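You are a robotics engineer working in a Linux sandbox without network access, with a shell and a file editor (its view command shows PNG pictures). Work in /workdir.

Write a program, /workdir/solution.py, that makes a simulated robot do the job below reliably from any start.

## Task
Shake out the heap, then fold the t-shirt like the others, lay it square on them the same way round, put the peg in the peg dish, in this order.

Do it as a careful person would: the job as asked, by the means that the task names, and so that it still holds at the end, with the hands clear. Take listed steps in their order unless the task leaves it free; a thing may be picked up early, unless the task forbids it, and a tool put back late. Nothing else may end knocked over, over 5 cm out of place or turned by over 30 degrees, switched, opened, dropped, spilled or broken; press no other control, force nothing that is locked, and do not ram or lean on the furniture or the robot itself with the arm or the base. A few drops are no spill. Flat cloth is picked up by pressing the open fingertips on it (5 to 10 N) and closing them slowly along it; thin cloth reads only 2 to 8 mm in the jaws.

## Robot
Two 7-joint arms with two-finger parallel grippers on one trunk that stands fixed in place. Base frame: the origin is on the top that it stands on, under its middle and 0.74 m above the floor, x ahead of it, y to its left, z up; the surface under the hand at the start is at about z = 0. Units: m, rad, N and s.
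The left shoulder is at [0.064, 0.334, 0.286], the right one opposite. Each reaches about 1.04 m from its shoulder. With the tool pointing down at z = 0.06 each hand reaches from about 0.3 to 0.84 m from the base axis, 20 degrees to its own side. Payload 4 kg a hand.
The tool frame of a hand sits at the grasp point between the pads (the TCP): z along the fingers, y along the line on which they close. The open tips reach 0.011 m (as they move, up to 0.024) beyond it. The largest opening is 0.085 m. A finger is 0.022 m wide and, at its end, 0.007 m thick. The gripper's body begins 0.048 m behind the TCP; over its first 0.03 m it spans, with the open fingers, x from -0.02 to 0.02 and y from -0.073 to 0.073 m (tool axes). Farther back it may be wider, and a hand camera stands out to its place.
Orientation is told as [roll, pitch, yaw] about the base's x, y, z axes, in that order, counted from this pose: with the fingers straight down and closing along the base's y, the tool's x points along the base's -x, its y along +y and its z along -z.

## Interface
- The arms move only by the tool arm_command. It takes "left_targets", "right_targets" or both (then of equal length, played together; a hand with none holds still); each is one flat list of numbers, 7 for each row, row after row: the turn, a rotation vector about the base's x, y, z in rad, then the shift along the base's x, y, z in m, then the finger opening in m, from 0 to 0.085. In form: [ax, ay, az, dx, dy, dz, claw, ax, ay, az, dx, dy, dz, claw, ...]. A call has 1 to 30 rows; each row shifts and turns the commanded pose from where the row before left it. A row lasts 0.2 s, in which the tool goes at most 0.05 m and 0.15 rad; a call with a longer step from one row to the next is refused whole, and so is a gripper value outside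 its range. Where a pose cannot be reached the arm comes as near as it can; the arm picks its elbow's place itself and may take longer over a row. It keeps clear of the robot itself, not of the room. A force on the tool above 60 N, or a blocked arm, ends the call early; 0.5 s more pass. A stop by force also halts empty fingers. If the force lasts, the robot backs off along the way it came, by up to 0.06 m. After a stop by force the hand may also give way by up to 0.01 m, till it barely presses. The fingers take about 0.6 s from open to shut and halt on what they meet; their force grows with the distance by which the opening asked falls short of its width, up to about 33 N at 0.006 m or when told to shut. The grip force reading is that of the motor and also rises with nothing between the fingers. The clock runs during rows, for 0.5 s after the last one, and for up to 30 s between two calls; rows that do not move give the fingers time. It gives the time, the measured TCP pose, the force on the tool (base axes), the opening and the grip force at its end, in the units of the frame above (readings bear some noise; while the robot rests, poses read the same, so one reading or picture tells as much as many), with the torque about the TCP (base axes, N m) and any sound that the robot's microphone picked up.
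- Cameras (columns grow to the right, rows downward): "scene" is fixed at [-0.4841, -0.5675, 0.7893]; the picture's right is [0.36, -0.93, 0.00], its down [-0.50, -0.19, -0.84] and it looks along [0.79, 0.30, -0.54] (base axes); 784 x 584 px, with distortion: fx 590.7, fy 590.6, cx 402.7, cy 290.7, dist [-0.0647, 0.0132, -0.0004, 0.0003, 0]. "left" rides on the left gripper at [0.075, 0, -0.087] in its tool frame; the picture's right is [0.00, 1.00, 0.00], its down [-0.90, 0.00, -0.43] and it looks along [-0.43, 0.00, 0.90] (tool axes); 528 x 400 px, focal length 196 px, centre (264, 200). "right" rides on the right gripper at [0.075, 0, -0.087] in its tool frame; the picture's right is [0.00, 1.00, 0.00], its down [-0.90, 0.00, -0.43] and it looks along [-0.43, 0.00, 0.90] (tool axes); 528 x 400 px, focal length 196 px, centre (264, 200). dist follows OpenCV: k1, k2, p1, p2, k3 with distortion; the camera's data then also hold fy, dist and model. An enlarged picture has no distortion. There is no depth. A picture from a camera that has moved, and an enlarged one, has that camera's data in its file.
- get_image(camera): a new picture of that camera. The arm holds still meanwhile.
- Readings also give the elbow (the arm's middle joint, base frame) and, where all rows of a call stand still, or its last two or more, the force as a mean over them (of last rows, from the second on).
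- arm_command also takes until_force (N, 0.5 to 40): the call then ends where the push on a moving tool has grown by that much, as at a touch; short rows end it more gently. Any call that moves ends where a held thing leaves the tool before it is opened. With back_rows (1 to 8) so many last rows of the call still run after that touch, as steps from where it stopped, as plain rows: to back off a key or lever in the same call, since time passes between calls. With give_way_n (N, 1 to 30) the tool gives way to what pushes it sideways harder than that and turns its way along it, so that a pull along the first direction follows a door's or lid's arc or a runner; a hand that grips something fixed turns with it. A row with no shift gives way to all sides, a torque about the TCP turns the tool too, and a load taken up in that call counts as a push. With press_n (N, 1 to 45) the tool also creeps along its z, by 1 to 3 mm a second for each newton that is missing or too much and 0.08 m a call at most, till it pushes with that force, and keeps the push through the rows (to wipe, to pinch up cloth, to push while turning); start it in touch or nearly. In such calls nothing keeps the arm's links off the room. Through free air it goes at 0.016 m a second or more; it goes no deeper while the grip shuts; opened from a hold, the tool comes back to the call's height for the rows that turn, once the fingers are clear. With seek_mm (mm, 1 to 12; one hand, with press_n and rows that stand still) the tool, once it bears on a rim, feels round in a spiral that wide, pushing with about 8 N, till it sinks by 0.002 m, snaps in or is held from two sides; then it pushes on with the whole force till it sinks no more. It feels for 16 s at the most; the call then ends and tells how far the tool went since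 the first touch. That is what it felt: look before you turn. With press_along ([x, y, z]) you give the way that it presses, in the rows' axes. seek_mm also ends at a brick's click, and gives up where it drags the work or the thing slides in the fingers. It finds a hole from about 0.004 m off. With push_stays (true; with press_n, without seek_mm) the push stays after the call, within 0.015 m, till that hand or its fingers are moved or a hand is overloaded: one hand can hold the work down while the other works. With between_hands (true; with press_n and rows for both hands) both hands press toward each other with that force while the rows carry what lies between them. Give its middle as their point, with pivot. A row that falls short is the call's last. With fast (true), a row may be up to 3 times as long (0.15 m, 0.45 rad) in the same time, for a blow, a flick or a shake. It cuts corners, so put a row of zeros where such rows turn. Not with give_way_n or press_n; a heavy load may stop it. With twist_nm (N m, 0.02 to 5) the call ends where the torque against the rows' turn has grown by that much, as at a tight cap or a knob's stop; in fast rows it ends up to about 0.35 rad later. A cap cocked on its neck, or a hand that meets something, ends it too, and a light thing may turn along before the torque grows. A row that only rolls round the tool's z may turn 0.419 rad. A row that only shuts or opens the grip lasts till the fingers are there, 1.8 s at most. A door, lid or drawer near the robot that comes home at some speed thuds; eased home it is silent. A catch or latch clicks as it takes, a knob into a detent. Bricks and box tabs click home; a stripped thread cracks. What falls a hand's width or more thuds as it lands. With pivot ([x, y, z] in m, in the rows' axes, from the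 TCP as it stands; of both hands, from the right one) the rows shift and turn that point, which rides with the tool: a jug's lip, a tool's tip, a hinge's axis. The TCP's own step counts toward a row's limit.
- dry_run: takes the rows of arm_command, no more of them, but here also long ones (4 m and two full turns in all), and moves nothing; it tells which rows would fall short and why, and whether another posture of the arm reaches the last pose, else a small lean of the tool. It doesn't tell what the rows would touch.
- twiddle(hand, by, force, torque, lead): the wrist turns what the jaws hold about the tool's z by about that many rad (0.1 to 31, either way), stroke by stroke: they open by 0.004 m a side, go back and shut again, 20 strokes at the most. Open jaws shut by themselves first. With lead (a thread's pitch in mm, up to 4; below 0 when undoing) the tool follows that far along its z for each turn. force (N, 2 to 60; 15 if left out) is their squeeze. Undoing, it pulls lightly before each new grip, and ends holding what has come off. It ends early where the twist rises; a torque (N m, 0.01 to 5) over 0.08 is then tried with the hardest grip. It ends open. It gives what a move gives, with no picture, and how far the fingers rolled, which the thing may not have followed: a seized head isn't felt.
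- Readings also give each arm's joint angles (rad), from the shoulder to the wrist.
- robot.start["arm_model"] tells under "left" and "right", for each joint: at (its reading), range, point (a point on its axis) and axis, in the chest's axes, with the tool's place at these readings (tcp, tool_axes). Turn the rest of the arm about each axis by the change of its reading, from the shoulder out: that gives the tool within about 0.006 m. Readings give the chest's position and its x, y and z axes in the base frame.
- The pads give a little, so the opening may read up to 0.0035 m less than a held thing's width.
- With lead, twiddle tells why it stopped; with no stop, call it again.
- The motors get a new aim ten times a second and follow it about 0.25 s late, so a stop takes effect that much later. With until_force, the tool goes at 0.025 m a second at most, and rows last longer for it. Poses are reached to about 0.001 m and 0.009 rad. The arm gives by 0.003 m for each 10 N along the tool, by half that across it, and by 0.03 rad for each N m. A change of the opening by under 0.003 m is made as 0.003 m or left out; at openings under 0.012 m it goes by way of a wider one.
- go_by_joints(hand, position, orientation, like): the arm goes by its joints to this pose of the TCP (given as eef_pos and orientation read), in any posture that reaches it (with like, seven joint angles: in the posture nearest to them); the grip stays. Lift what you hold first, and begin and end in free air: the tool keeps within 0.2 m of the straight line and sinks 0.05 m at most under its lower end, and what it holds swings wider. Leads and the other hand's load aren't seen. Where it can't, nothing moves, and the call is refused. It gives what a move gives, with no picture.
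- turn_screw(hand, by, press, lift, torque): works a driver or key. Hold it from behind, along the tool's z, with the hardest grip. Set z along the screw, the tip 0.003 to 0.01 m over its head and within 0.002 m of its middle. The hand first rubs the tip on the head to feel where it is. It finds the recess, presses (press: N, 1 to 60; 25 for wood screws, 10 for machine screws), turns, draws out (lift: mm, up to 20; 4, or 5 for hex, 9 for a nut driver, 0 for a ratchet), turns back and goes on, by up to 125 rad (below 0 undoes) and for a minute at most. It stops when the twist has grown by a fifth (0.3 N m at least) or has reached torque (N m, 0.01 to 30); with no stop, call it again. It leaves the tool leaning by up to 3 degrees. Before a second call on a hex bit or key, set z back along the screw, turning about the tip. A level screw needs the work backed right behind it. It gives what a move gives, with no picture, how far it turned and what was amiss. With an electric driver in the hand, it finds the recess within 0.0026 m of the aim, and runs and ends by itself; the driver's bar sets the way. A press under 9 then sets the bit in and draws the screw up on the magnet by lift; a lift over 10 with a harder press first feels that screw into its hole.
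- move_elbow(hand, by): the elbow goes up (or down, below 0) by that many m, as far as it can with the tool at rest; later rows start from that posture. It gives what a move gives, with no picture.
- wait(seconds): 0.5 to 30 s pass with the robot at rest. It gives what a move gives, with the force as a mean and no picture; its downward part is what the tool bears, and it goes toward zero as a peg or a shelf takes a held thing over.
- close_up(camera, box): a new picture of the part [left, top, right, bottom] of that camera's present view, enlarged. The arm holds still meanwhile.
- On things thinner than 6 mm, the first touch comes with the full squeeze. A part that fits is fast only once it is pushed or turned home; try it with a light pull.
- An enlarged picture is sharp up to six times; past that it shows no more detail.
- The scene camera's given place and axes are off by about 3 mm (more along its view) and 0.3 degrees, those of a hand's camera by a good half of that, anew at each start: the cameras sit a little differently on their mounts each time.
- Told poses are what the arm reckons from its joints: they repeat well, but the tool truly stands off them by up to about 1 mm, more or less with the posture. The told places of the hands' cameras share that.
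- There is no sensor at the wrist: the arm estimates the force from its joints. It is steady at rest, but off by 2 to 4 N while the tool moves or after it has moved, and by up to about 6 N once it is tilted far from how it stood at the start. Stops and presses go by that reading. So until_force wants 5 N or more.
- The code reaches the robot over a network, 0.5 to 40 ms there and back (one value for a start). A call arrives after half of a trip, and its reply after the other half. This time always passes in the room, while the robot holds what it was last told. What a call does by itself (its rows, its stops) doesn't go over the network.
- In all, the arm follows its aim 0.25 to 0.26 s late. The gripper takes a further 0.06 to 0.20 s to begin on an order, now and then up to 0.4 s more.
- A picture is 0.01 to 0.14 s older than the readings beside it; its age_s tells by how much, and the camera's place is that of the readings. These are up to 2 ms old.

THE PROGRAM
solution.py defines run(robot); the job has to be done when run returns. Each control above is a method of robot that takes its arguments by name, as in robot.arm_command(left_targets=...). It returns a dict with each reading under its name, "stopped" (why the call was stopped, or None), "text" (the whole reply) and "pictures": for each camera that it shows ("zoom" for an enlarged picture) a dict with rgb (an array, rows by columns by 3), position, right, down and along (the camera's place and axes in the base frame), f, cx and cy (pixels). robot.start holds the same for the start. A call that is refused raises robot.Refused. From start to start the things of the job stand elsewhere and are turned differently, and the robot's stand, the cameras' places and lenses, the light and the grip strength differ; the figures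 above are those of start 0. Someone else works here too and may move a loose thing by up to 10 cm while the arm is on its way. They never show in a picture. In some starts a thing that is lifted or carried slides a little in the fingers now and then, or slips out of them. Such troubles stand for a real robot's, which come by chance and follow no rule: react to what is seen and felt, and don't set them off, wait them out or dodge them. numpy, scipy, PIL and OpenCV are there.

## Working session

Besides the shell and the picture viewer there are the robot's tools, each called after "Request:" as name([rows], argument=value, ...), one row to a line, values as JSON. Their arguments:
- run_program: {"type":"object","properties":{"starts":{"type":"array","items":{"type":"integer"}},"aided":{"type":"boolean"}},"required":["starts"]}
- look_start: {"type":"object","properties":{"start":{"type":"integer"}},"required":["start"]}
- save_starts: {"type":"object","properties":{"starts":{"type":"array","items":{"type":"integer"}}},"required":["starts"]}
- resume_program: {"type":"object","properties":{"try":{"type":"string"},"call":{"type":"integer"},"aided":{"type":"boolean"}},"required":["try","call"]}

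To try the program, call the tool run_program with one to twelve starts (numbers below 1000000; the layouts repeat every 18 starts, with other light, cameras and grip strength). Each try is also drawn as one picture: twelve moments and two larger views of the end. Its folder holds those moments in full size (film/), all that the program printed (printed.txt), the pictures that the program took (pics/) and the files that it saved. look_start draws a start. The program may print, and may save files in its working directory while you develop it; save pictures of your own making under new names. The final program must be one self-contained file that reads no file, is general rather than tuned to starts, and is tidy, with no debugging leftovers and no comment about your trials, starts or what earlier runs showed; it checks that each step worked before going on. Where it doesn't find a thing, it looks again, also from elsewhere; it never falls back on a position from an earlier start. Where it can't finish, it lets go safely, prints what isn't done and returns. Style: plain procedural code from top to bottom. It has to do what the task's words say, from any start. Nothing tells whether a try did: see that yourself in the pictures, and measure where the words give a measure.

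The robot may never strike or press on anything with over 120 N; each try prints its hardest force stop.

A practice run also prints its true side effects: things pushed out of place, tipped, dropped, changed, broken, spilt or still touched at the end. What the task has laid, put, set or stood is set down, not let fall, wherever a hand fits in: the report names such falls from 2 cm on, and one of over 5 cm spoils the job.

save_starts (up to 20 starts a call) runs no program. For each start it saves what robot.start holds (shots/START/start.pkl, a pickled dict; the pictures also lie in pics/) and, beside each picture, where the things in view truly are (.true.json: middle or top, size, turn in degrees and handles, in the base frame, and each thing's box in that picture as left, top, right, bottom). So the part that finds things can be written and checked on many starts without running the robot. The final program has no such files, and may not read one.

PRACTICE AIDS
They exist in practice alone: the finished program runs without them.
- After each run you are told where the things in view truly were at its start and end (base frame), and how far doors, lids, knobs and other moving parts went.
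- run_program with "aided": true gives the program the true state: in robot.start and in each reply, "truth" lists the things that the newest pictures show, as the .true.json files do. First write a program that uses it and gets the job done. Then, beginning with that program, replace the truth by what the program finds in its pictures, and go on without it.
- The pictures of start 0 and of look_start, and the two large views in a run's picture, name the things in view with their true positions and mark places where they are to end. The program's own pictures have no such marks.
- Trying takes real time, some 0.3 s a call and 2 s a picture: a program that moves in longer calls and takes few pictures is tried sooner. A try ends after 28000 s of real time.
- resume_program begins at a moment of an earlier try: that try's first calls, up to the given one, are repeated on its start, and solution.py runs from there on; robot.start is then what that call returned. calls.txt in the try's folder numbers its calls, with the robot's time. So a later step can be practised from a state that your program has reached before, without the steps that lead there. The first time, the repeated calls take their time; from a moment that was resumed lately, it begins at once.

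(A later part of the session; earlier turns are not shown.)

```bash
cd /workdir; cat src/b_vision.py
```

```text
# ---------------------------------------------------------------- pictures
# Plans are pictures redrawn as seen from straight above: columns run along x, rows along y.

CELL = 0.002
PLAN_ORIGIN = np.array([-0.25, -1.0])
PLAN_SIZE = (550, 800)
PLAN_X, PLAN_Y = np.meshgrid(*(PLAN_ORIGIN[k] + CELL * np.arange(PLAN_SIZE[k]) for k in (0, 1)))


def camera_matrix(picture):
    right, down, along = (np.array(picture[key]) for key in ('right', 'down', 'along'))
    return np.array([picture['f'] * right + (picture['cx'] - 0.5) * along,
                     picture['f'] * down + (picture['cy'] - 0.5) * along, along])


def project(picture, points):
    pixels = (np.asarray(points) - picture['position']) @ camera_matrix(picture).T
    return pixels[..., :2] / np.maximum(pixels[..., 2:], 1e-3)


def table_grey(picture):
    pixels = picture['rgb'][::6, ::6].reshape(-1, 3).astype(np.float32)
    greys = pixels[(pixels.min(1) > 50) & (np.ptp(pixels, axis=1) < 0.27 * pixels.max(1))]
    return np.median(greys, axis=0) if len(greys) > 100 else np.full(3, 130, np.float32)


def plan_view(picture, z):
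    cells = np.array([[CELL, 0, 0], [0, CELL, 0], np.r_[PLAN_ORIGIN, z] - picture['position']]).T
    warp = camera_matrix(picture) @ cells
    rgb = cv2.GaussianBlur(picture['rgb'] * (130 / picture.get('grey', table_grey(picture))), (0, 0), 0.7)
    rgb = cv2.warpPerspective(rgb, warp, PLAN_SIZE, flags=cv2.INTER_LINEAR | cv2.WARP_INVERSE_MAP)
    rgb[warp[2, 0] * np.arange(PLAN_SIZE[0]) + warp[2, 1] * np.arange(PLAN_SIZE[1])[:, None] + warp[2, 2] < 0.01] = 0
    return rgb


def photograph(hand):
    return state['robot'].get_image(camera=hand)['pictures'][hand]


def enlarge(hand, picture, points):
    """A sharper picture of the part of the view that holds the points of the table."""
    pixels = project(picture, np.c_[points, np.zeros(len(points))])
    size = np.array(picture['rgb'].shape[1::-1])
    half = size * np.clip(((np.ptp(pixels, axis=0) + 24) / size).max(), 0.18, 1) / 2
    middle = np.clip((pixels.min(0) + pixels.max(0)) / 2, half, size - half)
    box = np.r_[middle - half, middle + half].round().astype(int).tolist()
    return dict(state['robot'].close_up(camera=hand, box=box)['pictures']['zoom'], grey=table_grey(picture))


def colour_mask(rgb, colour):
    red, green, blue = cv2.split(rgb)
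    total = red + green + blue + 30
    if colour == 'blue':
        return (blue - red > 0.1 * total) & (blue > green)
    if colour == 'green':
        return (green - red > 0.08 * total) & (green > blue)
    if colour == 'red':
        return (red - green > 0.13 * total) & (green - blue < 0.08 * total)
    return (green - blue > 0.1 * total) & (red > green)


def grown(mask, cells):
    return cv2.dilate(mask.astype(np.uint8), np.ones((2 * cells + 1,) * 2, np.uint8)) > 0


def largest_blob(mask):
    """The largest patch of a mask, with its holes filled."""
    mask = cv2.morphologyEx(mask.astype(np.uint8), cv2.MORPH_OPEN, np.ones((3, 3), np.uint8))
    outlines = cv2.findContours(mask, cv2.RETR_EXTERNAL, cv2.CHAIN_APPROX_NONE)[0]
    blob = np.zeros_like(mask)
    if outlines:
        cv2.drawContours(blob, [max(outlines, key=cv2.contourArea)], -1, 1, -1)
    return blob > 0


def points_of(mask):
    return np.c_[PLAN_X[mask], PLAN_Y[mask]]


def box_of(points):
    """Middle, long axis, length and width of the smallest rectangle round the points."""
    corners = cv2.boxPoints(cv2.minAreaRect((1000 * points).astype(np.float32))).astype(float) / 1000
    long, short = sorted((corners[1] - corners[0], corners[2] - corners[1]), key=np.linalg.norm, reverse=True)
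    return corners.mean(0), unit(long), np.linalg.norm(long), np.linalg.norm(short)


def end_of(cloth, direction, radius=0.045):
    """The middle of the cloth that lies farthest in a direction."""
    return cloth[np.linalg.norm(cloth - cloth[np.argmax(cloth @ direction)], axis=1) < radius].mean(0)


def outline_of(mask):
    """The border of a patch, anticlockwise, with a point every cell's width."""
    border = max(cv2.findContours(mask.astype(np.uint8), cv2.RETR_EXTERNAL, cv2.CHAIN_APPROX_NONE)[0], key=len)
    border = gaussian_filter1d(border[::-1, 0] * CELL + PLAN_ORIGIN, 1.5, axis=0, mode='wrap')
    run = np.r_[0, np.cumsum(np.linalg.norm(np.diff(border, axis=0), axis=1))]
    return np.stack([np.interp(np.arange(0, run[-1], CELL), run, column) for column in border.T], 1)


def turns_of(border, steps):
    """How much a border turns outward within so many steps either way."""
    before, after = border - np.roll(border, steps, 0), np.roll(border, -steps, 0) - border
    return np.arctan2(before[:, 0] * after[:, 1] - before[:, 1] * after[:, 0], (before * after).sum(1))


def corners_of(border, steps, least):
    turn = turns_of(border, steps)
    return np.flatnonzero((turn > least) & (turn >= maximum_filter1d(turn, 2 * steps + 1, mode='wrap')))


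def find_room_corner(picture):
    """Where the green mat of the next bench meets the back wall; the shelf and the side wall are reckoned from it."""
    mat = points_of(largest_blob(colour_mask(plan_view(picture, 0), 'green')))
    if len(mat) < 500:
        return None
    edge = np.percentile(mat[:, 1], 0.5) - 0.005
    return np.array([mat[mat[:, 1] < edge + 0.025, 0].max(), edge])


# ---------------------------------------------------------------- reading the shirt
# Places on the shirt are [down, sideways] from the middle between the two tips of its collar.

SHIRT_LENGTH, BODY_HALF, SLEEVE_REACH = 0.68, 0.238, 0.355
FOLDED_HALF, FOLDED_LENGTH, PILE_TOP = 0.14, 0.365, 0.043
PINCH_LINE, INSET = 0.155, 0.014


def on_table(collar, places):
    middle, down = collar
    return middle + np.asarray(places) @ np.array([down, across(down)])


def on_shirt(collar, points):
    middle, down = collar
    return (points - middle) @ np.array([down, across(down)]).T


def find_collar(border):
    """The shallow arc between two sharp tips: its middle and the way down the shirt, or None."""
    best, collar = 1.15, None
    tips, sharp, wide = corners_of(border, 6, 0.5), turns_of(border, 6), turns_of(border, 22)
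    for first in tips:
        for last in tips:
            steps = (last - first) % len(border)
            width = np.linalg.norm(border[last] - border[first])
            if not (60 < steps < 100 and width > 0.11):
                continue
            guess = (border[first] + border[last]) / 2, across(unit(border[last] - border[first]))
            down, sideways = on_shirt(guess, np.roll(border, -first, 0)[:steps + 1]).T
            arc = 1 - (2 * sideways / width) ** 2
            depth = down @ arc / (arc @ arc)
            excess = [np.std(down - depth * arc) / 0.005, abs(steps * CELL - 0.154) / 0.02, 1 - depth / 0.014,
                      (0.95 - sharp[[first, last]].min()) / 0.35, (wide[[first, last]].max() - 1.2) / 0.3]
            misfit = np.linalg.norm(np.maximum(excess, 0))
            if misfit < best:
                best, collar = misfit, guess
    return collar


def neckline_depth(picture, collar, side):
    """How much darker than its surroundings the seam of the front neckline is on one side."""
    blue = cv2.GaussianBlur(picture['rgb'][..., 2].astype(np.float32), (0, 0), 0.6)
    share, depths = np.linspace(0.35, 0.8, 40), []
    for drop in np.arange(0.08, 0.126, 0.005):
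        sideways = side * (0.088 * share + np.arange(-0.02, 0.0205, 0.001)[:, None])
        points = on_table(collar, np.dstack([drop * (1 - share ** 2) + 0 * sideways, sideways]))
        pixels = project(picture, np.dstack([points, 0 * sideways + 0.005])).astype(np.float32)
        levels = np.log(cv2.remap(blue, pixels[..., 0], pixels[..., 1], cv2.INTER_LINEAR) + 1)
        depths.append(np.percentile((levels[:-12] + levels[12:]) / 2 - levels[6:-6], 25, axis=1).max())
    return max(depths)


def find_hem_corner(border, collar):
    """The corner of the hem on the side nearer the robot, as an index into the border; or None."""
    best, found = 1, None
    for index in corners_of(border, 12, 0.8):
        down, sideways = on_shirt(collar, border[index])
        longer = np.hypot(down, sideways) - np.hypot(SHIRT_LENGTH, BODY_HALF)
        askew = np.arctan2(-sideways, down) - np.arctan2(BODY_HALF, SHIRT_LENGTH)
        misfit = np.hypot((longer + 0.03) / 0.085, (askew - 0.05) / 0.28)
        if misfit < best:
            best, found = misfit, index
    return found


def square_hem(border, collar, index):
    """Where the line to pinch meets a hem that lies flat and single from its corner, or None."""
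    hem = np.roll(border, -index, 0)
    seam = hem[::-1]
    along_hem, along_seam = unit(hem[80] - hem[10]), unit(seam[120] - seam[10])
    crooked = np.abs((hem[10:80] - hem[10]) @ across(along_hem)).max()
    if crooked > 0.012 or abs(along_hem @ along_seam) > 0.22 or along_seam @ collar[1] > -0.97:
        return None
    inward = np.abs((hem[:80] - seam[25:120].mean(0)) @ across(along_seam))
    return hem[np.argmin(np.abs(inward - BODY_HALF + PINCH_LINE))] + INSET * along_seam


def shoulder_spot(border, collar, sideways):
    """Just inside the upper edge of the shoulder or sleeve, so far from the shirt's middle; or None."""
    places = on_shirt(collar, border)
    near = places[(np.abs(places[:, 1] - sideways) < 0.006) & (places[:, 0] < 0.6 * abs(sideways))]
    return on_table(collar, [near[:, 0].min() + INSET + 0.004, sideways]) if len(near) else None


def folded_side(border, collar):
    """For a shirt with its far side folded in neatly: the axis that the folded shirt will have; else None."""
    down, sideways = on_shirt(collar, border).T
    edge = (down > 0.08) & (down < SHIRT_LENGTH - 0.06) & (sideways > 0)
    if edge.sum() < 200:
        return None
    slope, offset = np.polyfit(down[edge], sideways[edge], 1)
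    crooked = np.abs(sideways[edge] - slope * down[edge] - offset).max()
    log('SEE side', slope, offset, crooked)
    if crooked > 0.012 or abs(offset - FOLDED_HALF) > 0.0225 or abs(slope) > 0.15:
        return None
    return on_table(collar, [0, 0.3 * (offset - FOLDED_HALF)]), unit(collar[1] + slope * across(collar[1]))


def find_loose_corner(border, cloth):
    """On a shirt drawn out by two far ends: the loose corner of the hem and the way from it along the hem, or None."""
    best, found = 0.6, None
    for side in (1, -1):
        end = end_of(cloth, [0.5, side])
        walk = np.roll(border, -np.argmin(np.linalg.norm(border - end - [0, 0.03 * side], axis=1)), axis=0)[::side]
        reach = np.linalg.norm(walk - end, axis=1)
        first = np.argmax(reach > 0.17)
        for k in range(first + 60, min(first + 220, len(walk) - 15)):
            way = unit(walk[first] - walk[k])
            crooked = np.abs((walk[first:k] - walk[k]) @ across(way)).max()
            turn = np.arccos(np.clip(unit(walk[k - 14] - walk[k]) @ unit(walk[k] - walk[k + 14]), -1, 1))
            score = turn - 25 * crooked - 6 * max(abs(reach[k] - 0.43) - 0.03, 0)
            if score > best and way[0] > 0.3 and way[1] * side > 0.25:
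                best, found = score, (walk[k], unit(walk[k - 50] - walk[k - 4]))
    return found


def folded_shape(border, collar):
    """For a shirt with both sides folded in: its axis, length and half width, and how far it is off a neat band."""
    down, sideways = on_shirt(collar, border).T
    length = np.percentile(down[np.abs(sideways) < 0.1], 90)
    edges = [(down > 0.08) & (down < length - 0.04) & (side * sideways > 0) for side in (1, -1)]
    if length < 0.25 or min(edge.sum() for edge in edges) < 40:
        return collar, length, 0, 1
    slope, offset = np.mean([np.polyfit(down[edge], sideways[edge], 1) for edge in edges], 0)
    axis = on_table(collar, [0, offset]), unit(collar[1] + slope * across(collar[1]))
    down, sideways = on_shirt(axis, border).T
    halves = np.abs(sideways[edges[0] | edges[1]])
    flaw = max(np.abs(halves - FOLDED_HALF).max(), abs(offset), -down.min())
    return axis, np.median(down[(np.abs(sideways) < 0.11) & (down > 0.15)]), np.median(halves), flaw


def find_pile(picture):
    """The folded shirts beside the right arm: their axis and length, or None. The logo tells which way they lie."""
    rgb = plan_view(picture, PILE_TOP - 0.008)
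    mask = largest_blob(colour_mask(rgb, 'blue') & (PLAN_Y < SHOULDER['right'][1] - 0.06))
    logo = points_of(largest_blob(colour_mask(rgb, 'yellow') & mask))
    if mask.sum() * CELL ** 2 < 0.06 or len(logo) < 150:
        return None
    middle, down, length, _ = box_of(points_of(mask))
    down = down * np.sign((logo.mean(0) - middle) @ across(down))
    return (middle - down * length / 2, down), length




def find_logo(picture, z):
    logo = points_of(largest_blob(colour_mask(plan_view(picture, z), 'yellow') & (PLAN_X < state['corner'][0] - 0.42)))
    return logo.mean(0) if len(logo) > 150 else None


def find_peg_and_dish(picture):
    """The boxes round the red peg and the yellow dish; None for one that is not seen whole."""
    boxes = []
    for colour, z, least, most in (('red', 0.012, 0.06, 0.1), ('yellow', 0.028, 0.11, 0.16)):
        points = points_of(largest_blob(colour_mask(plan_view(picture, z), colour) & (PLAN_Y < work_middle())))
        box = box_of(points) if len(points) > 100 else None
        boxes.append(box if box and least < box[2] < most else None)
    return boxes


def lies_in(peg, dish):
    ends = on_shirt(dish[:2], on_table(peg[:2], [[-peg[2] / 2, 0], [peg[2] / 2, 0]]))
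    return (np.abs(ends) < np.array(dish[2:]) / 2).all()
```

```bash
cd /workdir; cat src/c_unfold.py
```

```text
# ---------------------------------------------------------------- handling cloth

def shelf_edge():
    return state['corner'][1] - 0.255


def work_middle():
    """The y of the middle of the free table between the shelf and the tray."""
    return state['corner'][1] - 0.58


def parked(hand):
    if hand == 'left':
        return to([0.19, min(shelf_edge() - 0.11, 0.12), 0.38], yaw=2.0, lean=(-0.25, 0.2), grip=OPEN, firm=STEADY)
    return to([0.3, -0.6, 0.4], yaw=2.4, grip=OPEN, firm=STEADY)


def settle_left_elbow():
    """Swing the elbow of the parked left arm back to the side away from the shelf, if it has drifted."""
    least = 1.35 if state['corner'][0] < 0.71 else 0.3
    if not least < state['reply']['left_joint angles'][0] < 2.15:
        take_posture('left', parked('left'), [1.74, 0.26, 0.97, 1.49, -0.24, 1.83, 0.36])


def beside_shelf(point):
    """Where a hand can come down or go up on its way to or from a point of the table."""
    return [point[0], min(point[1], shelf_edge() - 0.1)]


def shirt_mask(picture, z=0.005):
    wall, edge = state['corner']
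    rgb = plan_view(picture, z)
    beside_pile = (PLAN_Y > edge - 0.92) | (PLAN_X > wall - 0.33)
    cloth = colour_mask(rgb, 'blue') & beside_pile | grown(colour_mask(rgb, 'yellow'), 1) & (PLAN_Y > edge - 0.92)
    return largest_blob(cloth & (PLAN_Y < edge) & (PLAN_X > wall - 0.8))


def rising(hand):
    x, y, z = state[hand][:3]
    return to(beside_shelf([x, y]), z=max(z, 0.16), lean=None)


def overview():
    """Look down on the free table with the right hand's camera."""
    view = to([0.33, work_middle(), 0.5], yaw=np.pi, lean=(0.14, 0), grip=OPEN, firm=AIMED)
    move(left=[rising('left'), parked('left')], right=[rising('right'), view], speed=0.7)
    settle_left_elbow()
    return photograph('right')


def tip_reach(opening):
    """How far the fingertips stand beyond the TCP."""
    return 0.0571 * np.sqrt(1 - ((opening / 2 - 0.005) / 0.0571) ** 2) - 0.0328


def pinch(spots, opening=0.06, floor=0.0, leans=None):
    """Press the open fingertips on flat cloth and close them slowly along it. spots: hand -> (point, yaw)."""
    points = {}
    for hand, (point, yaw) in spots.items():
        lean, firmness = (leans[hand], AIMED) if leans else ((0, 0), STEADY)
        points[hand] = [to(beside_shelf(point), z=floor + 0.15, yaw=yaw, lean=lean, grip=opening, firm=firmness),
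                        to(point, z=floor + 0.06, lean=lean, firm=PINCH), to(z=floor + 0.035, lean=lean, firm=PINCH)]
    paths = extend(route(speed=[0.7, 0.4, 0.15], **points), np.zeros((3, 3)))
    for path in paths.values():
        lean = np.linalg.norm(path[-1, 3:5])
        path[-3:, 2] = floor + tip_reach(opening) * np.cos(lean) + 0.011 * np.sin(lean) + np.array([0.004, 0, 0])
    play(paths)
    grips = np.r_[np.arange(opening - 0.012, 0.011, -0.012), 0, 0, 0, 0]
    rises = np.diff(tip_reach(np.r_[opening, opening, grips[:-1]]))
    rises[-4:] = [0.0006, -0.0012, 0.0012, 0.0012]
    play(extend(staying(*spots), np.outer(rises, [0, 0, 1]), grips))
    check_holds(*spots)


def let_go(*hands):
    paths = extend(staying(*hands), np.outer([0.001, 0.001, 0.001], [0, 0, 1]), 0.05)
    for hand, path in paths.items():
        back = turn_of(path[-1]).apply([0, 0, 0.025])[0]
        paths[hand] = extend({hand: path}, [back, back])[hand]
    play(paths)


def shaken(paths, times=2):
    return extend(paths, np.outer([0, -0.09] + [0.09, -0.09] * times + [0.05, 0.04, 0], [0, 0, 1]))


def take_heap():
    """Take the crumpled shirt by its top with the right hand."""
    for height in (0.095, 0.05, 0):
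        cloth = points_of(shirt_mask(overview(), 0.05))
        if len(cloth) < 1000:
            raise Setback('the shirt is not in sight')
        point = cloth[np.argmin(np.linalg.norm(cloth - cloth.mean(0), axis=1))]
        yaw = jaw_yaw('right', point, across(point - SHOULDER['right'][:2]))
        if height == 0:
            return pinch({'right': (point, yaw)})
        paths = route(right=[to(point, z=0.2, yaw=yaw, firm=STEADY), to(z=height, firm=PINCH)], speed=[0.7, 0.3])
        play(extend(paths, np.outer([0, 0.001, 0.001, 0.001, 0.001], [0, 0, 1]), [OPEN, 0, 0, 0, 0]))
        if holds('right'):
            return


def take_lowest_tip(hand, longest):
    """Shake the shirt from one hand, trail its lowest end on the table and pinch that with the other hand.

    Returns the length of the cloth between the two grips."""
    free, side, middle = OTHER[hand], 1 if hand == 'left' else -1, work_middle()
    start = np.array([0.47, middle - 0.13 * side])
    end = np.array([0.27, middle + 0.22]) if hand == 'left' else np.array([0.36, middle - 0.27])
    way = unit(end - start)
    yaw = heading(start - SHOULDER[hand][:2]) + np.pi
    halfway = (np.array(beside_shelf(state[hand])) + start) / 2
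    waypoints = {hand: [rising(hand), to(halfway, z=0.45, yaw=yaw), to(start, z=longest + 0.1)],
                 free: [rising(free), parked(free), parked(free)]}
    paths = route(speed=0.55, **waypoints)
    shake = shaken({hand: paths[hand]})[hand]
    play({hand: shake, free: extend(paths, np.zeros((len(shake) - len(paths[free]), 3)))[free]})
    check_holds(hand)
    if free == 'left':
        settle_left_elbow()
    low = longest - np.linalg.norm(end - start)
    view = start + 0.05 * way + 0.1 * unit(SHOULDER[free][:2] - start)
    outward = unit(view - SHOULDER[free][:2])
    view = to(view, z=0.36, yaw=heading(outward) + np.pi, lean=0.3 * outward, firm=STEADY)
    waypoints = {hand: [to(z=longest), to((start + end) / 2, z=(longest + low) / 2), to(end, z=low, firm=(1, 1, 2))],
                 free: [parked(free), parked(free), view]}
    move(speed=[0.25, 0.35, 0.35], **waypoints)
    while True:
        cloth = points_of(shirt_mask(photograph(free)))
        behind = (end - cloth) @ way
        if len(cloth) > 200 and behind.max() > 0.13:
            break
        if state[hand][2] < 0.1:
            raise Setback('no end of the shirt trails on the table')
        end = end + 0.06 * way
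        move(speed=0.3, **{hand: [to(end, z=max(state[hand][2] - 0.17, 0.06), lean=None, firm=STEADY)]})
    tip = end_of(cloth, -way)
    length = state[hand][2] + np.linalg.norm(tip - end)
    pinch({free: (tip, jaw_yaw(free, tip, across(way)))})
    return length


def carry(span, stations, speed, raised=None):
    """Poses that take the edge held between the hands, kept along y, through stations of the left hand.

    A hand that holds beyond the fold line is raised by as much, so that the shirt hangs square."""
    turned = state['right'][5] + np.pi / 2 - heading(state['left'] - state['right'])
    yaws = {'left': np.pi / 2, 'right': np.pi / 2 if turned < np.pi + 0.4 else 1.5 * np.pi}
    waypoints = {}
    for hand, offset in (('left', 0), ('right', span)):
        extra = (BODY_HALF - FOLDED_HALF) * (hand == raised)
        waypoints[hand] = [to([x, y - offset, z + extra * (z > 0.035)], yaw=yaws[hand], firm=LOOSE if z > 0.1 else STEADY)
                           for x, y, z in stations]
        if state['left'][2] < 0.1:
            waypoints[hand].insert(0, rising(hand))
    return route(speed=speed, **waypoints)


def lay_out(span, depth, raised=None):
    """Shake the shirt stretched between the hands and draw it out over the table, away from the robot."""
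    far = min(state['corner'][0] - 0.08, 0.61)
    near = max(far - depth - 0.02, 0.14)
    tucked = max(depth + near - far, 0)
    high = shelf_edge() - (0.02 if raised != 'left' and depth > 0.45 else 0.04)
    low = max(work_middle() - 0.28 + span, high)
    hanging = [(0.26, high - 0.04, depth * 0.7 + 0.1), (near + tucked + 0.01, high, depth + 0.1)]
    play(shaken(carry(span, hanging, 0.45, raised), 1))
    check_holds(*HANDS)
    top = near + depth - tucked
    stations = [(near + tucked, high, depth + 0.01), (near, high, depth - tucked), (top - 0.2, high, 0.2),
                (far - 0.02, (low + 2 * high) / 3, 0.04), (far, low, 0.03)]
    play(carry(span, stations, 0.3, raised))
    check_holds(*HANDS)
    let_go(*HANDS)


def draw_out(hand, longest):
    """Change hands to the lowest tip till the grips lie far apart, then lay the shirt out between them."""
    for attempt in range(4):
        length = take_lowest_tip(hand, longest)
        if longest > 0.7 and length > 0.66:
            break
        let_go(hand)
        hand, longest = OTHER[hand], 0.78
    lay_out(min(length - 0.04, 0.69), 0.37)


def pinch_pair(first, second, opening=0.06):
    """Pinch two spots, the jaws travelling across the line between them; returns the hand at the first."""
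    hands = HANDS if first[1] > second[1] else HANDS[::-1]
    pinch({hand: (spot, jaw_yaw(hand, spot, across(first - second))) for hand, spot in zip(hands, (first, second))},
          opening)
    return hands[0]


def lay_open(spot, other, span, beyond):
    """Lift the shirt by two spots of one side and lay it out again, which turns it over."""
    hand = pinch_pair(spot, other)
    lay_out(span, FOLDED_HALF + SLEEVE_REACH, hand if beyond else None)


def begin(robot):
    state.update(robot=robot, corner=np.array([0.63, 0.42]))
    for hand in HANDS:
        state[hand] = np.array([0, 0, 0, 0, 0, 1.0, OPEN])
    take_reading(robot.start)
    corner = find_room_corner(robot.start['pictures']['left'])
    move(left=[to([0.36, 0.0, 0.36], yaw=np.pi / 2, firm=AIMED)], right=[to([0.36, -0.5, 0.36], yaw=2.2, firm=STEADY)], speed=0.7)
    if corner is None:
        corner = find_room_corner(photograph('left'))
    if corner is not None:
        state['corner'] = corner
```

```bash
cd /workdir; cat src/d_fold.py src/f_job.py; cat dev/hook.py dev/main3.py dev/main2.py mk.sh
```

```text
# ---------------------------------------------------------------- folding

def smooth_out(way):
    """Open the jaws a little and sweep the pinched tufts flat before leaving them."""
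    shifts = np.c_[np.outer([0.002, 0.004, 0.004, 0.015, 0.015, 0], way), [0.001, 0, 0.002, 0.004, 0.012, 0.03]]
    play(extend(staying(*HANDS), shifts, 0.03))


def fold_side(axis, sleeve, hem):
    """Carry the near sleeve and the near corner of the hem over the fold line and lay them on the back."""
    pinch_pair(sleeve, hem, 0.05)
    waypoints = {}
    for hand, spot in zip(HANDS, (sleeve, hem)):
        down, sideways = on_shirt(axis, spot)
        reach = -sideways - FOLDED_HALF - 0.015
        waypoints[hand] = [to(on_table(axis, [down, share * reach - FOLDED_HALF]), z=0.036 + rise * reach, lean=None, firm=(2, 0.3, 4))
                           for share, rise in ((-0.75, 0.5), (0, 0.8), (0.7, 0.5), (1, 0))]
    move(speed=0.2, **waypoints)
    check_holds(*HANDS)
    smooth_out(across(axis[1]))


def fold_hem(axis, length, half):
    """Lift the hem, which draws the collar out from under the shelf, and lay it on the shoulders."""
    sides, grip = dict(zip(HANDS, (INSET - half, half - INSET))), length - INSET - 0.003
    yaws = {hand: jaw_yaw(hand, None, across(axis[1]), wanted) for hand, wanted in zip(HANDS, (np.pi / 2, 1.5 * np.pi))}
    pinch({hand: (on_table(axis, [grip, sides[hand]]), yaws[hand]) for hand in HANDS}, 0.05)

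    def carry_hem(stations, speed):
        move(speed=speed, **{hand: [to(on_table(axis, [down, sides[hand]]), z=z, lean=-lean * axis[1], firm=(1, 0.6, 4))
                                    for down, z, lean in stations] for hand in HANDS})
        check_holds(*HANDS)

    slide = np.clip(axis[0][1] - shelf_edge() + 0.16, 0, 0.24)
    carry_hem([(grip - 0.05, 0.15, 0), (grip - 0.03, 0.2 + 0.8 * slide, 0), (0.45, 0.27, 0), (slide + 0.16, 0.19, 0.3)], 0.3)
    down, sideways = on_shirt(axis, points_of(shirt_mask(photograph('right')))).T
    neck = down[np.abs(sideways) < 0.04]
    if len(neck) < 200:
        raise Setback('the collar is not in sight')
    goal = np.percentile(neck, 0.5) - 0.016 + 2 * FOLDED_LENGTH - grip + 0.005
    log('SEE slide', slide, np.percentile(neck, 0.5) - 0.016, goal)
    carry_hem([(goal + 0.02, 0.085, 0), (goal, 0.042, 0)], 0.2)
    smooth_out(-axis[1])


def abreast(stations, speed, leans, firm=(1, 1, 2)):
    """Poses that take the line between the hands through stations: its middle and the way that it faces."""
    half = np.linalg.norm((state['left'] - state['right'])[:2]) / 2
    return route(speed=speed, **{
        hand: [to([x - side * half * np.sin(angle), y + side * half * np.cos(angle), z],
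                  yaw=angle + CARRY_YAW[hand], lean=lean, firm=firm) for x, y, z, angle in stations]
        for hand, side, lean in zip(HANDS, (1, -1), leans)})


CARRY_YAW = {'left': np.pi / 2 + 0.3, 'right': 1.5 * np.pi + 0.1}
GRIP_DOWN = 0.06


def lift_folded(axis, half):
    """Take the folded shirt, which lies face down, by its shoulders and hem, and turn it to face the robot."""
    spots = {hand: (on_table(axis, [GRIP_DOWN, side * (half - 0.022)]), heading(axis[1]) + CARRY_YAW[hand])
             for hand, side in zip(HANDS, (1, -1))}
    point, yaw = spots['right']
    take_posture('right', to([0.41, point[1] - 0.1], z=0.2, yaw=yaw, lean=(0.65, 0)), [1.0, 0.2, -0.05, 2.3, 1.2, 0.65, -2.0])
    point, yaw = spots['left']
    move(left=[to(point - [0.08, 0], z=0.25, yaw=yaw + 0.4, lean=(0.1, -0.3)), to(point, z=0.15, yaw=yaw, firm=STEADY)])
    pinch(spots, 0.07, leans={'left': (0.1, -0.03), 'right': (0.65, -0.03)})
    x, y = on_table(axis, [GRIP_DOWN, 0])
    stations = [(x - 0.01, y - 0.05, 0.16, -1.4), (x - 0.02, y - 0.1, 0.3, -1.0), (0.42, y - 0.15, 0.38, -0.4)]
    play(abreast(stations, 0.3, [(0.1, -0.3), (0.55, -0.1)]))
    check_holds(*HANDS)


def lay_on_pile(pile, goal):
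    """Swing the hanging shirt back over the pile, let it down there and draw it forward to its place."""
    facing = heading(-pile[1])
    rear = pile[0][0] - np.interp(pile[0][1], [-0.65, -0.57], [0.09, 0.15])

    def stations(places):
        return [(*on_table(pile, [down, 0]), z, facing) for down, z in places]

    leans = [(-0.3, -1.15), (0.2, -0.2)]
    play(abreast([(0.36, pile[0][1] + 0.14, 0.38, 0)] + stations([(rear - 0.16, 0.38), (rear, 0.38)]), 0.3, leans))
    check_holds(*HANDS)
    swing = extend(staying(*HANDS), np.outer([0.08, 0.08, 0, -0.08, -0.08], np.r_[-pile[1], 0]))
    places = [(rear, 0.33), (rear - 0.04, 0.22), (rear - 0.1, 0.16)]
    fall = abreast(stations(places), 1, [state[hand][3:5] for hand in HANDS], AIMED)
    play({hand: np.r_[swing[hand], fall[hand]] for hand in HANDS})
    play(abreast(stations([(goal, PILE_TOP + 0.036)]), 0.15, [(0, -0.6), (0, 0.2)]))
    smooth_out(-pile[1])


# ---------------------------------------------------------------- the job

def look():
    """A picture of the shirt on the table and the shirt's patch in its plan."""
    picture = overview()
    cloth = points_of(shirt_mask(picture))
    if len(cloth) < 1000:
        raise Setback('the shirt is not in sight')
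    picture = enlarge('right', picture, cloth)
    return picture, shirt_mask(picture)


def advance():
    """Look at the shirt and do the next thing that it needs; returns its axis and length once it is folded."""
    picture, mask = look()
    border, cloth = outline_of(mask), points_of(mask)
    area = len(cloth) * CELL ** 2
    collar = find_collar(border)
    log('SEE area', round(area, 3), 'collar', collar)
    if collar and collar[1][1] < -0.8:
        logo = colour_mask(plan_view(picture, 0.005), 'yellow')[mask].sum() > 100
        axis, length, half, flaw = folded_shape(border, collar)
        log('SEE logo', logo, 'shape', axis, length, half, flaw)
        if not logo and flaw < FLAW and abs(length - FOLDED_LENGTH) < FLAW:
            return axis, length, half
        if not logo and flaw < FLAW and abs(length - SHIRT_LENGTH) < 0.035:
            return fold_hem(axis, length, half)
        corner, shoulder = find_hem_corner(border, collar), shoulder_spot(border, collar, -PINCH_LINE)
        log('SEE corner', corner and on_shirt(collar, border[corner]), 'shoulder', shoulder)
        if corner is not None and shoulder is not None:
            hem = square_hem(border, collar, corner)
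            tip = end_of(cloth[np.linalg.norm(cloth - border[corner], axis=1) < 0.06], unit(collar[1] - across(collar[1])), 0.035)
            log('SEE hem', hem, 'tip', on_shirt(collar, tip), 'neck', neckline_depth(picture, collar, -1))
            if hem is None:
                return lay_open(tip, shoulder, SHIRT_LENGTH - 0.09, True)
            axis = folded_side(border, collar)
            if axis and not logo and neckline_depth(picture, collar, -1) < 0.01:
                sleeve = shoulder_spot(border, collar, max(0.025 - SLEEVE_REACH, 0.17 - collar[0][0]))
                log('SEE sleeve', sleeve is not None and on_shirt(axis, sleeve))
                if sleeve is not None:
                    return fold_side(axis, sleeve, tip)
            return lay_open(hem, shoulder, np.linalg.norm(hem - shoulder), False)
    loose = find_loose_corner(border, cloth)
    log('SEE loose', loose)
    if loose and area > 0.16 and loose[1][1] < 0:
        corner, way = loose
        shoulder = end_of(cloth, [0.5, 1])
        hem = corner + (BODY_HALF - FOLDED_HALF) * way + INSET * across(way)
        return lay_open(shoulder, hem, np.clip(np.linalg.norm(shoulder - hem) - 0.01, 0.5, 0.6), True)
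    if area < 0.06:
        take_heap()
        return draw_out('right', 0.58)
    tips = list(border[corners_of(border, 15, 1.0)]) or list(border)
    tip = loose[0] if loose else max(tips, key=lambda point: np.linalg.norm(point - cloth.mean(0)) - point[1] / 4)
    tip = end_of(cloth[np.linalg.norm(cloth - tip, axis=1) < 0.06], unit(tip - cloth.mean(0)))
    hand = 'left' if tip[1] > work_middle() + 0.1 and not loose else 'right'
    pinch({hand: (tip, jaw_yaw(hand, tip, across(tip - SHOULDER[hand][:2])))})
    return draw_out(hand, 0.78)


FLAW = 0.04


def put_down():
    """Lay whatever the hands still hold on the table and open them."""
    holding = [hand for hand in HANDS if holds(hand) and state[hand][2] > 0.12]
    if len(holding) == 2:
        span = np.linalg.norm(state['left'][:2] - state['right'][:2])
        y = work_middle() + min(span / 2, 0.28)
        play(carry(span, [(0.3, y, 0.45), (0.5, y, 0.05)], 0.35))
    elif holding:
        hand, free = holding[0], OTHER[holding[0]]
        points = [to([0.33, work_middle()], z=0.55), to([0.48, work_middle()], z=0.07, firm=STEADY)]
        move(**{hand: points, free: [rising(free), parked(free)]})
    let_go(*HANDS)


def view_tray(ahead=0.0):
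    """Look down on the tray and what stands before it with the right hand's camera."""
    wall, edge = state['corner']
    view = to([wall - 0.48 + ahead, edge - 1.08, 0.42], yaw=np.pi, lean=(0.1, 0), grip=OPEN, firm=AIMED)
    move(left=[rising('left'), parked('left')], right=[rising('right'), view], speed=0.7)
    return photograph('right')


def put_peg_away():
    """Take the peg across its width and set it down along the middle of the dish; tells whether it lies there."""
    peg, dish = find_peg_and_dish(view_tray(0.12))
    if peg is None or dish is None:
        raise Setback('the peg or its dish is not in sight')
    if lies_in(peg, dish):
        return True
    yaw = jaw_yaw('right', peg[0], across(peg[1]))
    for attempt in range(4):
        move(right=[to(peg[0], z=0.12, yaw=yaw, grip=0.05, firm=AIMED)])
        aimed, (peg, _) = peg[0], find_peg_and_dish(photograph('right'))
        if peg is None:
            raise Setback('the peg is not in sight')
        yaw = jaw_yaw('right', peg[0], across(peg[1]), yaw)
        if np.linalg.norm(peg[0] - aimed) < 0.02:
            break
    paths = route(right=[to(peg[0], z=0.07, yaw=yaw, firm=FIXED), to(z=PEG_GRIP, firm=FIXED)], speed=[0.3, 0.15])
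    play(extend(paths, np.zeros((5, 3)), [0.05, 0.02, 0, 0, 0]))
    yaw = jaw_yaw('right', dish[0], across(dish[1]))
    move(right=[to(z=0.12, firm=AIMED), to(dish[0], yaw=yaw, firm=AIMED)], speed=0.3)
    log('SEE peg', peg, 'dish', dish, state['reply']['right_grip_width'])
    if state['reply']['right_grip_width'] < 0.007:
        raise Setback('the peg is not in the jaws')
    dish = find_peg_and_dish(photograph('right'))[1]
    paths = route(right=[to(dish[0], z=0.07, firm=FIXED), to(z=PEG_GRIP + 0.005, firm=FIXED)], speed=[0.3, 0.1])
    play(extend(paths, np.outer([0, 0, 0, 0, 0.03, 0.05], [0, 0, 1]), [0, 0.03, 0.03, 0.03, 0.03, 0.03]))


PEG_GRIP = 0.028
# ---- development harness
import time, pickle, os, re, sys, traceback
np.set_printoptions(precision=3, suppress=True, linewidth=220)
DEV = dict(n=0, t0=time.time(), cpu=time.process_time())
START = int(re.findall(r'start(\d+)', os.getcwd())[0]) if re.findall(r'start(\d+)', os.getcwd()) else -1
def log(*a):
    with open('log.txt', 'a') as f: f.write(' '.join(str(x) for x in a) + '\n')
def where():
    return '>'.join(f.name for f in traceback.extract_stack() if (f.name in globals() or f.name == 'call') and f.name not in ('where', 'run', 'main', 'play', 'move'))
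class Spy:
    def __init__(self, robot): self.robot = robot; self.start = robot.start; self.Refused = robot.Refused
    def __getattr__(self, name):
        def call(**kw):
            cpu = time.process_time() - DEV['cpu']
            r = getattr(self.robot, name)(**kw); DEV['n'] += 1; n = DEV['n']
            head = f"#{n} [{time.time()-DEV['t0']:.0f}s t={r.get('t', 0):.1f} cpu={cpu:.2f}] {name} {where()[:-5]}"
            T = next((t for t in r.get('truth') or [] if isinstance(t, dict) and 'lies_open' in t), None)
            if name in ('get_image', 'close_up'):
                log(head, *(['\n     T', {k: v for k, v in T.items() if k not in ('box', 'name', 'corners')}] if T else []))
                p = r['pictures']['zoom' if name == 'close_up' else kw['camera']]
                pickle.dump(dict(p, truth=T, corner=state['corner'], poses={h: state[h].copy() for h in HANDS}), open(f"p{n:03d}_{('x>x>'+where()).split('>')[-3]}_{kw['camera']}{'z' if name == 'close_up' else ''}.pkl", 'wb'))
            elif 'left_eef_pos' in r:
                hs = [h for h in HANDS if h + '_targets' in kw or kw.get('hand') == h]
                rows = len(kw.get(hs[0] + '_targets', [])) // 7 if hs else 0
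                log(head, f"rows={rows} stop={r['stopped']}", *[f"\n     {h[0]} {np.array(r[h+'_eef_pos'])} o={state[h][3:6].round(2)} F={r[h+'_wrist_force']} w={r[h+'_grip_width']} f={r[h+'_finger_force']} q={np.round(r[h+'_joint angles'], 2)}" for h in hs])
                for k, v in r.items():
                    if k not in ('stopped', 'text', 't', 'truth', 'pictures') and not k.startswith(('left_', 'right_', 'chest')) and 'allow a turn' not in k: log('     !!', k, v)
            pickle.dump({k: v for k, v in state.items() if k not in ('robot', 'reply')}, open(f's{n:03d}.st', 'wb'))
            DEV['cpu'] = time.process_time()
            if name == 'arm_command' and DEV.get('snap') and re.search(DEV['snap'], where()):
                DEV['n'] += 1; p = self.robot.get_image(camera='scene')['pictures']['scene']
                cv2.imwrite(f"q{n:03d}_{where().split('>')[-2]}.jpg", p['rgb'][..., ::-1])
                pickle.dump({k: v for k, v in state.items() if k not in ('robot', 'reply')}, open(f's{n+1:03d}.st', 'wb'))
            return r
        return call
def restore(robot, folder, n):
    state.update(pickle.load(open(f'/workdir/runs/{folder}/s{n:03d}.st', 'rb')), robot=robot); DEV['n'] = n
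    r = robot.start if 'left_joint angles' in robot.start else robot.wait(seconds=0.5)
    take_reading(r)
print = log
def run(robot):
    try: main(Spy(robot))
    except Exception: log('EXC', traceback.format_exc())
def ending(shape):
    picture = view_tray(); pile, length = find_pile(picture); logo = find_logo(picture, PILE_TOP)
    log('PILE', pile, length, on_shirt(pile, logo))
    lift_folded(shape[0], shape[2])
    lay_on_pile(pile, GRIP_DOWN + (length - shape[1]) / 2)
    picture = view_tray(); log('PLACED', find_pile(picture), on_shirt(pile, find_logo(picture, PILE_TOP + 0.015)))
    enlarge('right', picture, on_table(pile, [[-0.08, -0.18], [-0.08, 0.18], [0.4, -0.18], [0.4, 0.18]]))
    for k in range(3):
        try:
            if put_peg_away(): break
        except Setback as e: log('SETBACK', e)
def main(robot):
    log('CLOCK', time.strftime('%H:%M:%S'))
    if START != 23:
        global holds
        holds = lambda hand: True
        begin(robot); overview()
        return ending(((np.array([min(state['corner'][0] - 0.08, 0.61) - 0.12, shelf_edge() - 0.18]), np.array([0, -1.0])), 0.365, 0.135))
    restore(robot, '010_start23', 72); DEV['snap'] = 'fold_side|fold_hem|lift_folded|lay_on_pile'
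    for step in range(3):
        shape = advance()
        if shape: return ending(shape)
        picture, mask = look(); border = outline_of(mask); collar = find_collar(border)
        if not collar or folded_shape(border, collar)[3] > FLAW: return log('STOP', collar and folded_shape(border, collar))
def main(robot):
    begin(robot)
    for step in range(8):
        try:
            axis = advance()
            if axis:
                log('FOLDED', axis)
                break
        except Setback as e:
            log('SETBACK', e)
            put_down()
        if state['reply']['t'] > 165: look(); break
#!/bin/bash
cat "$@" > /workdir/solution.py
```

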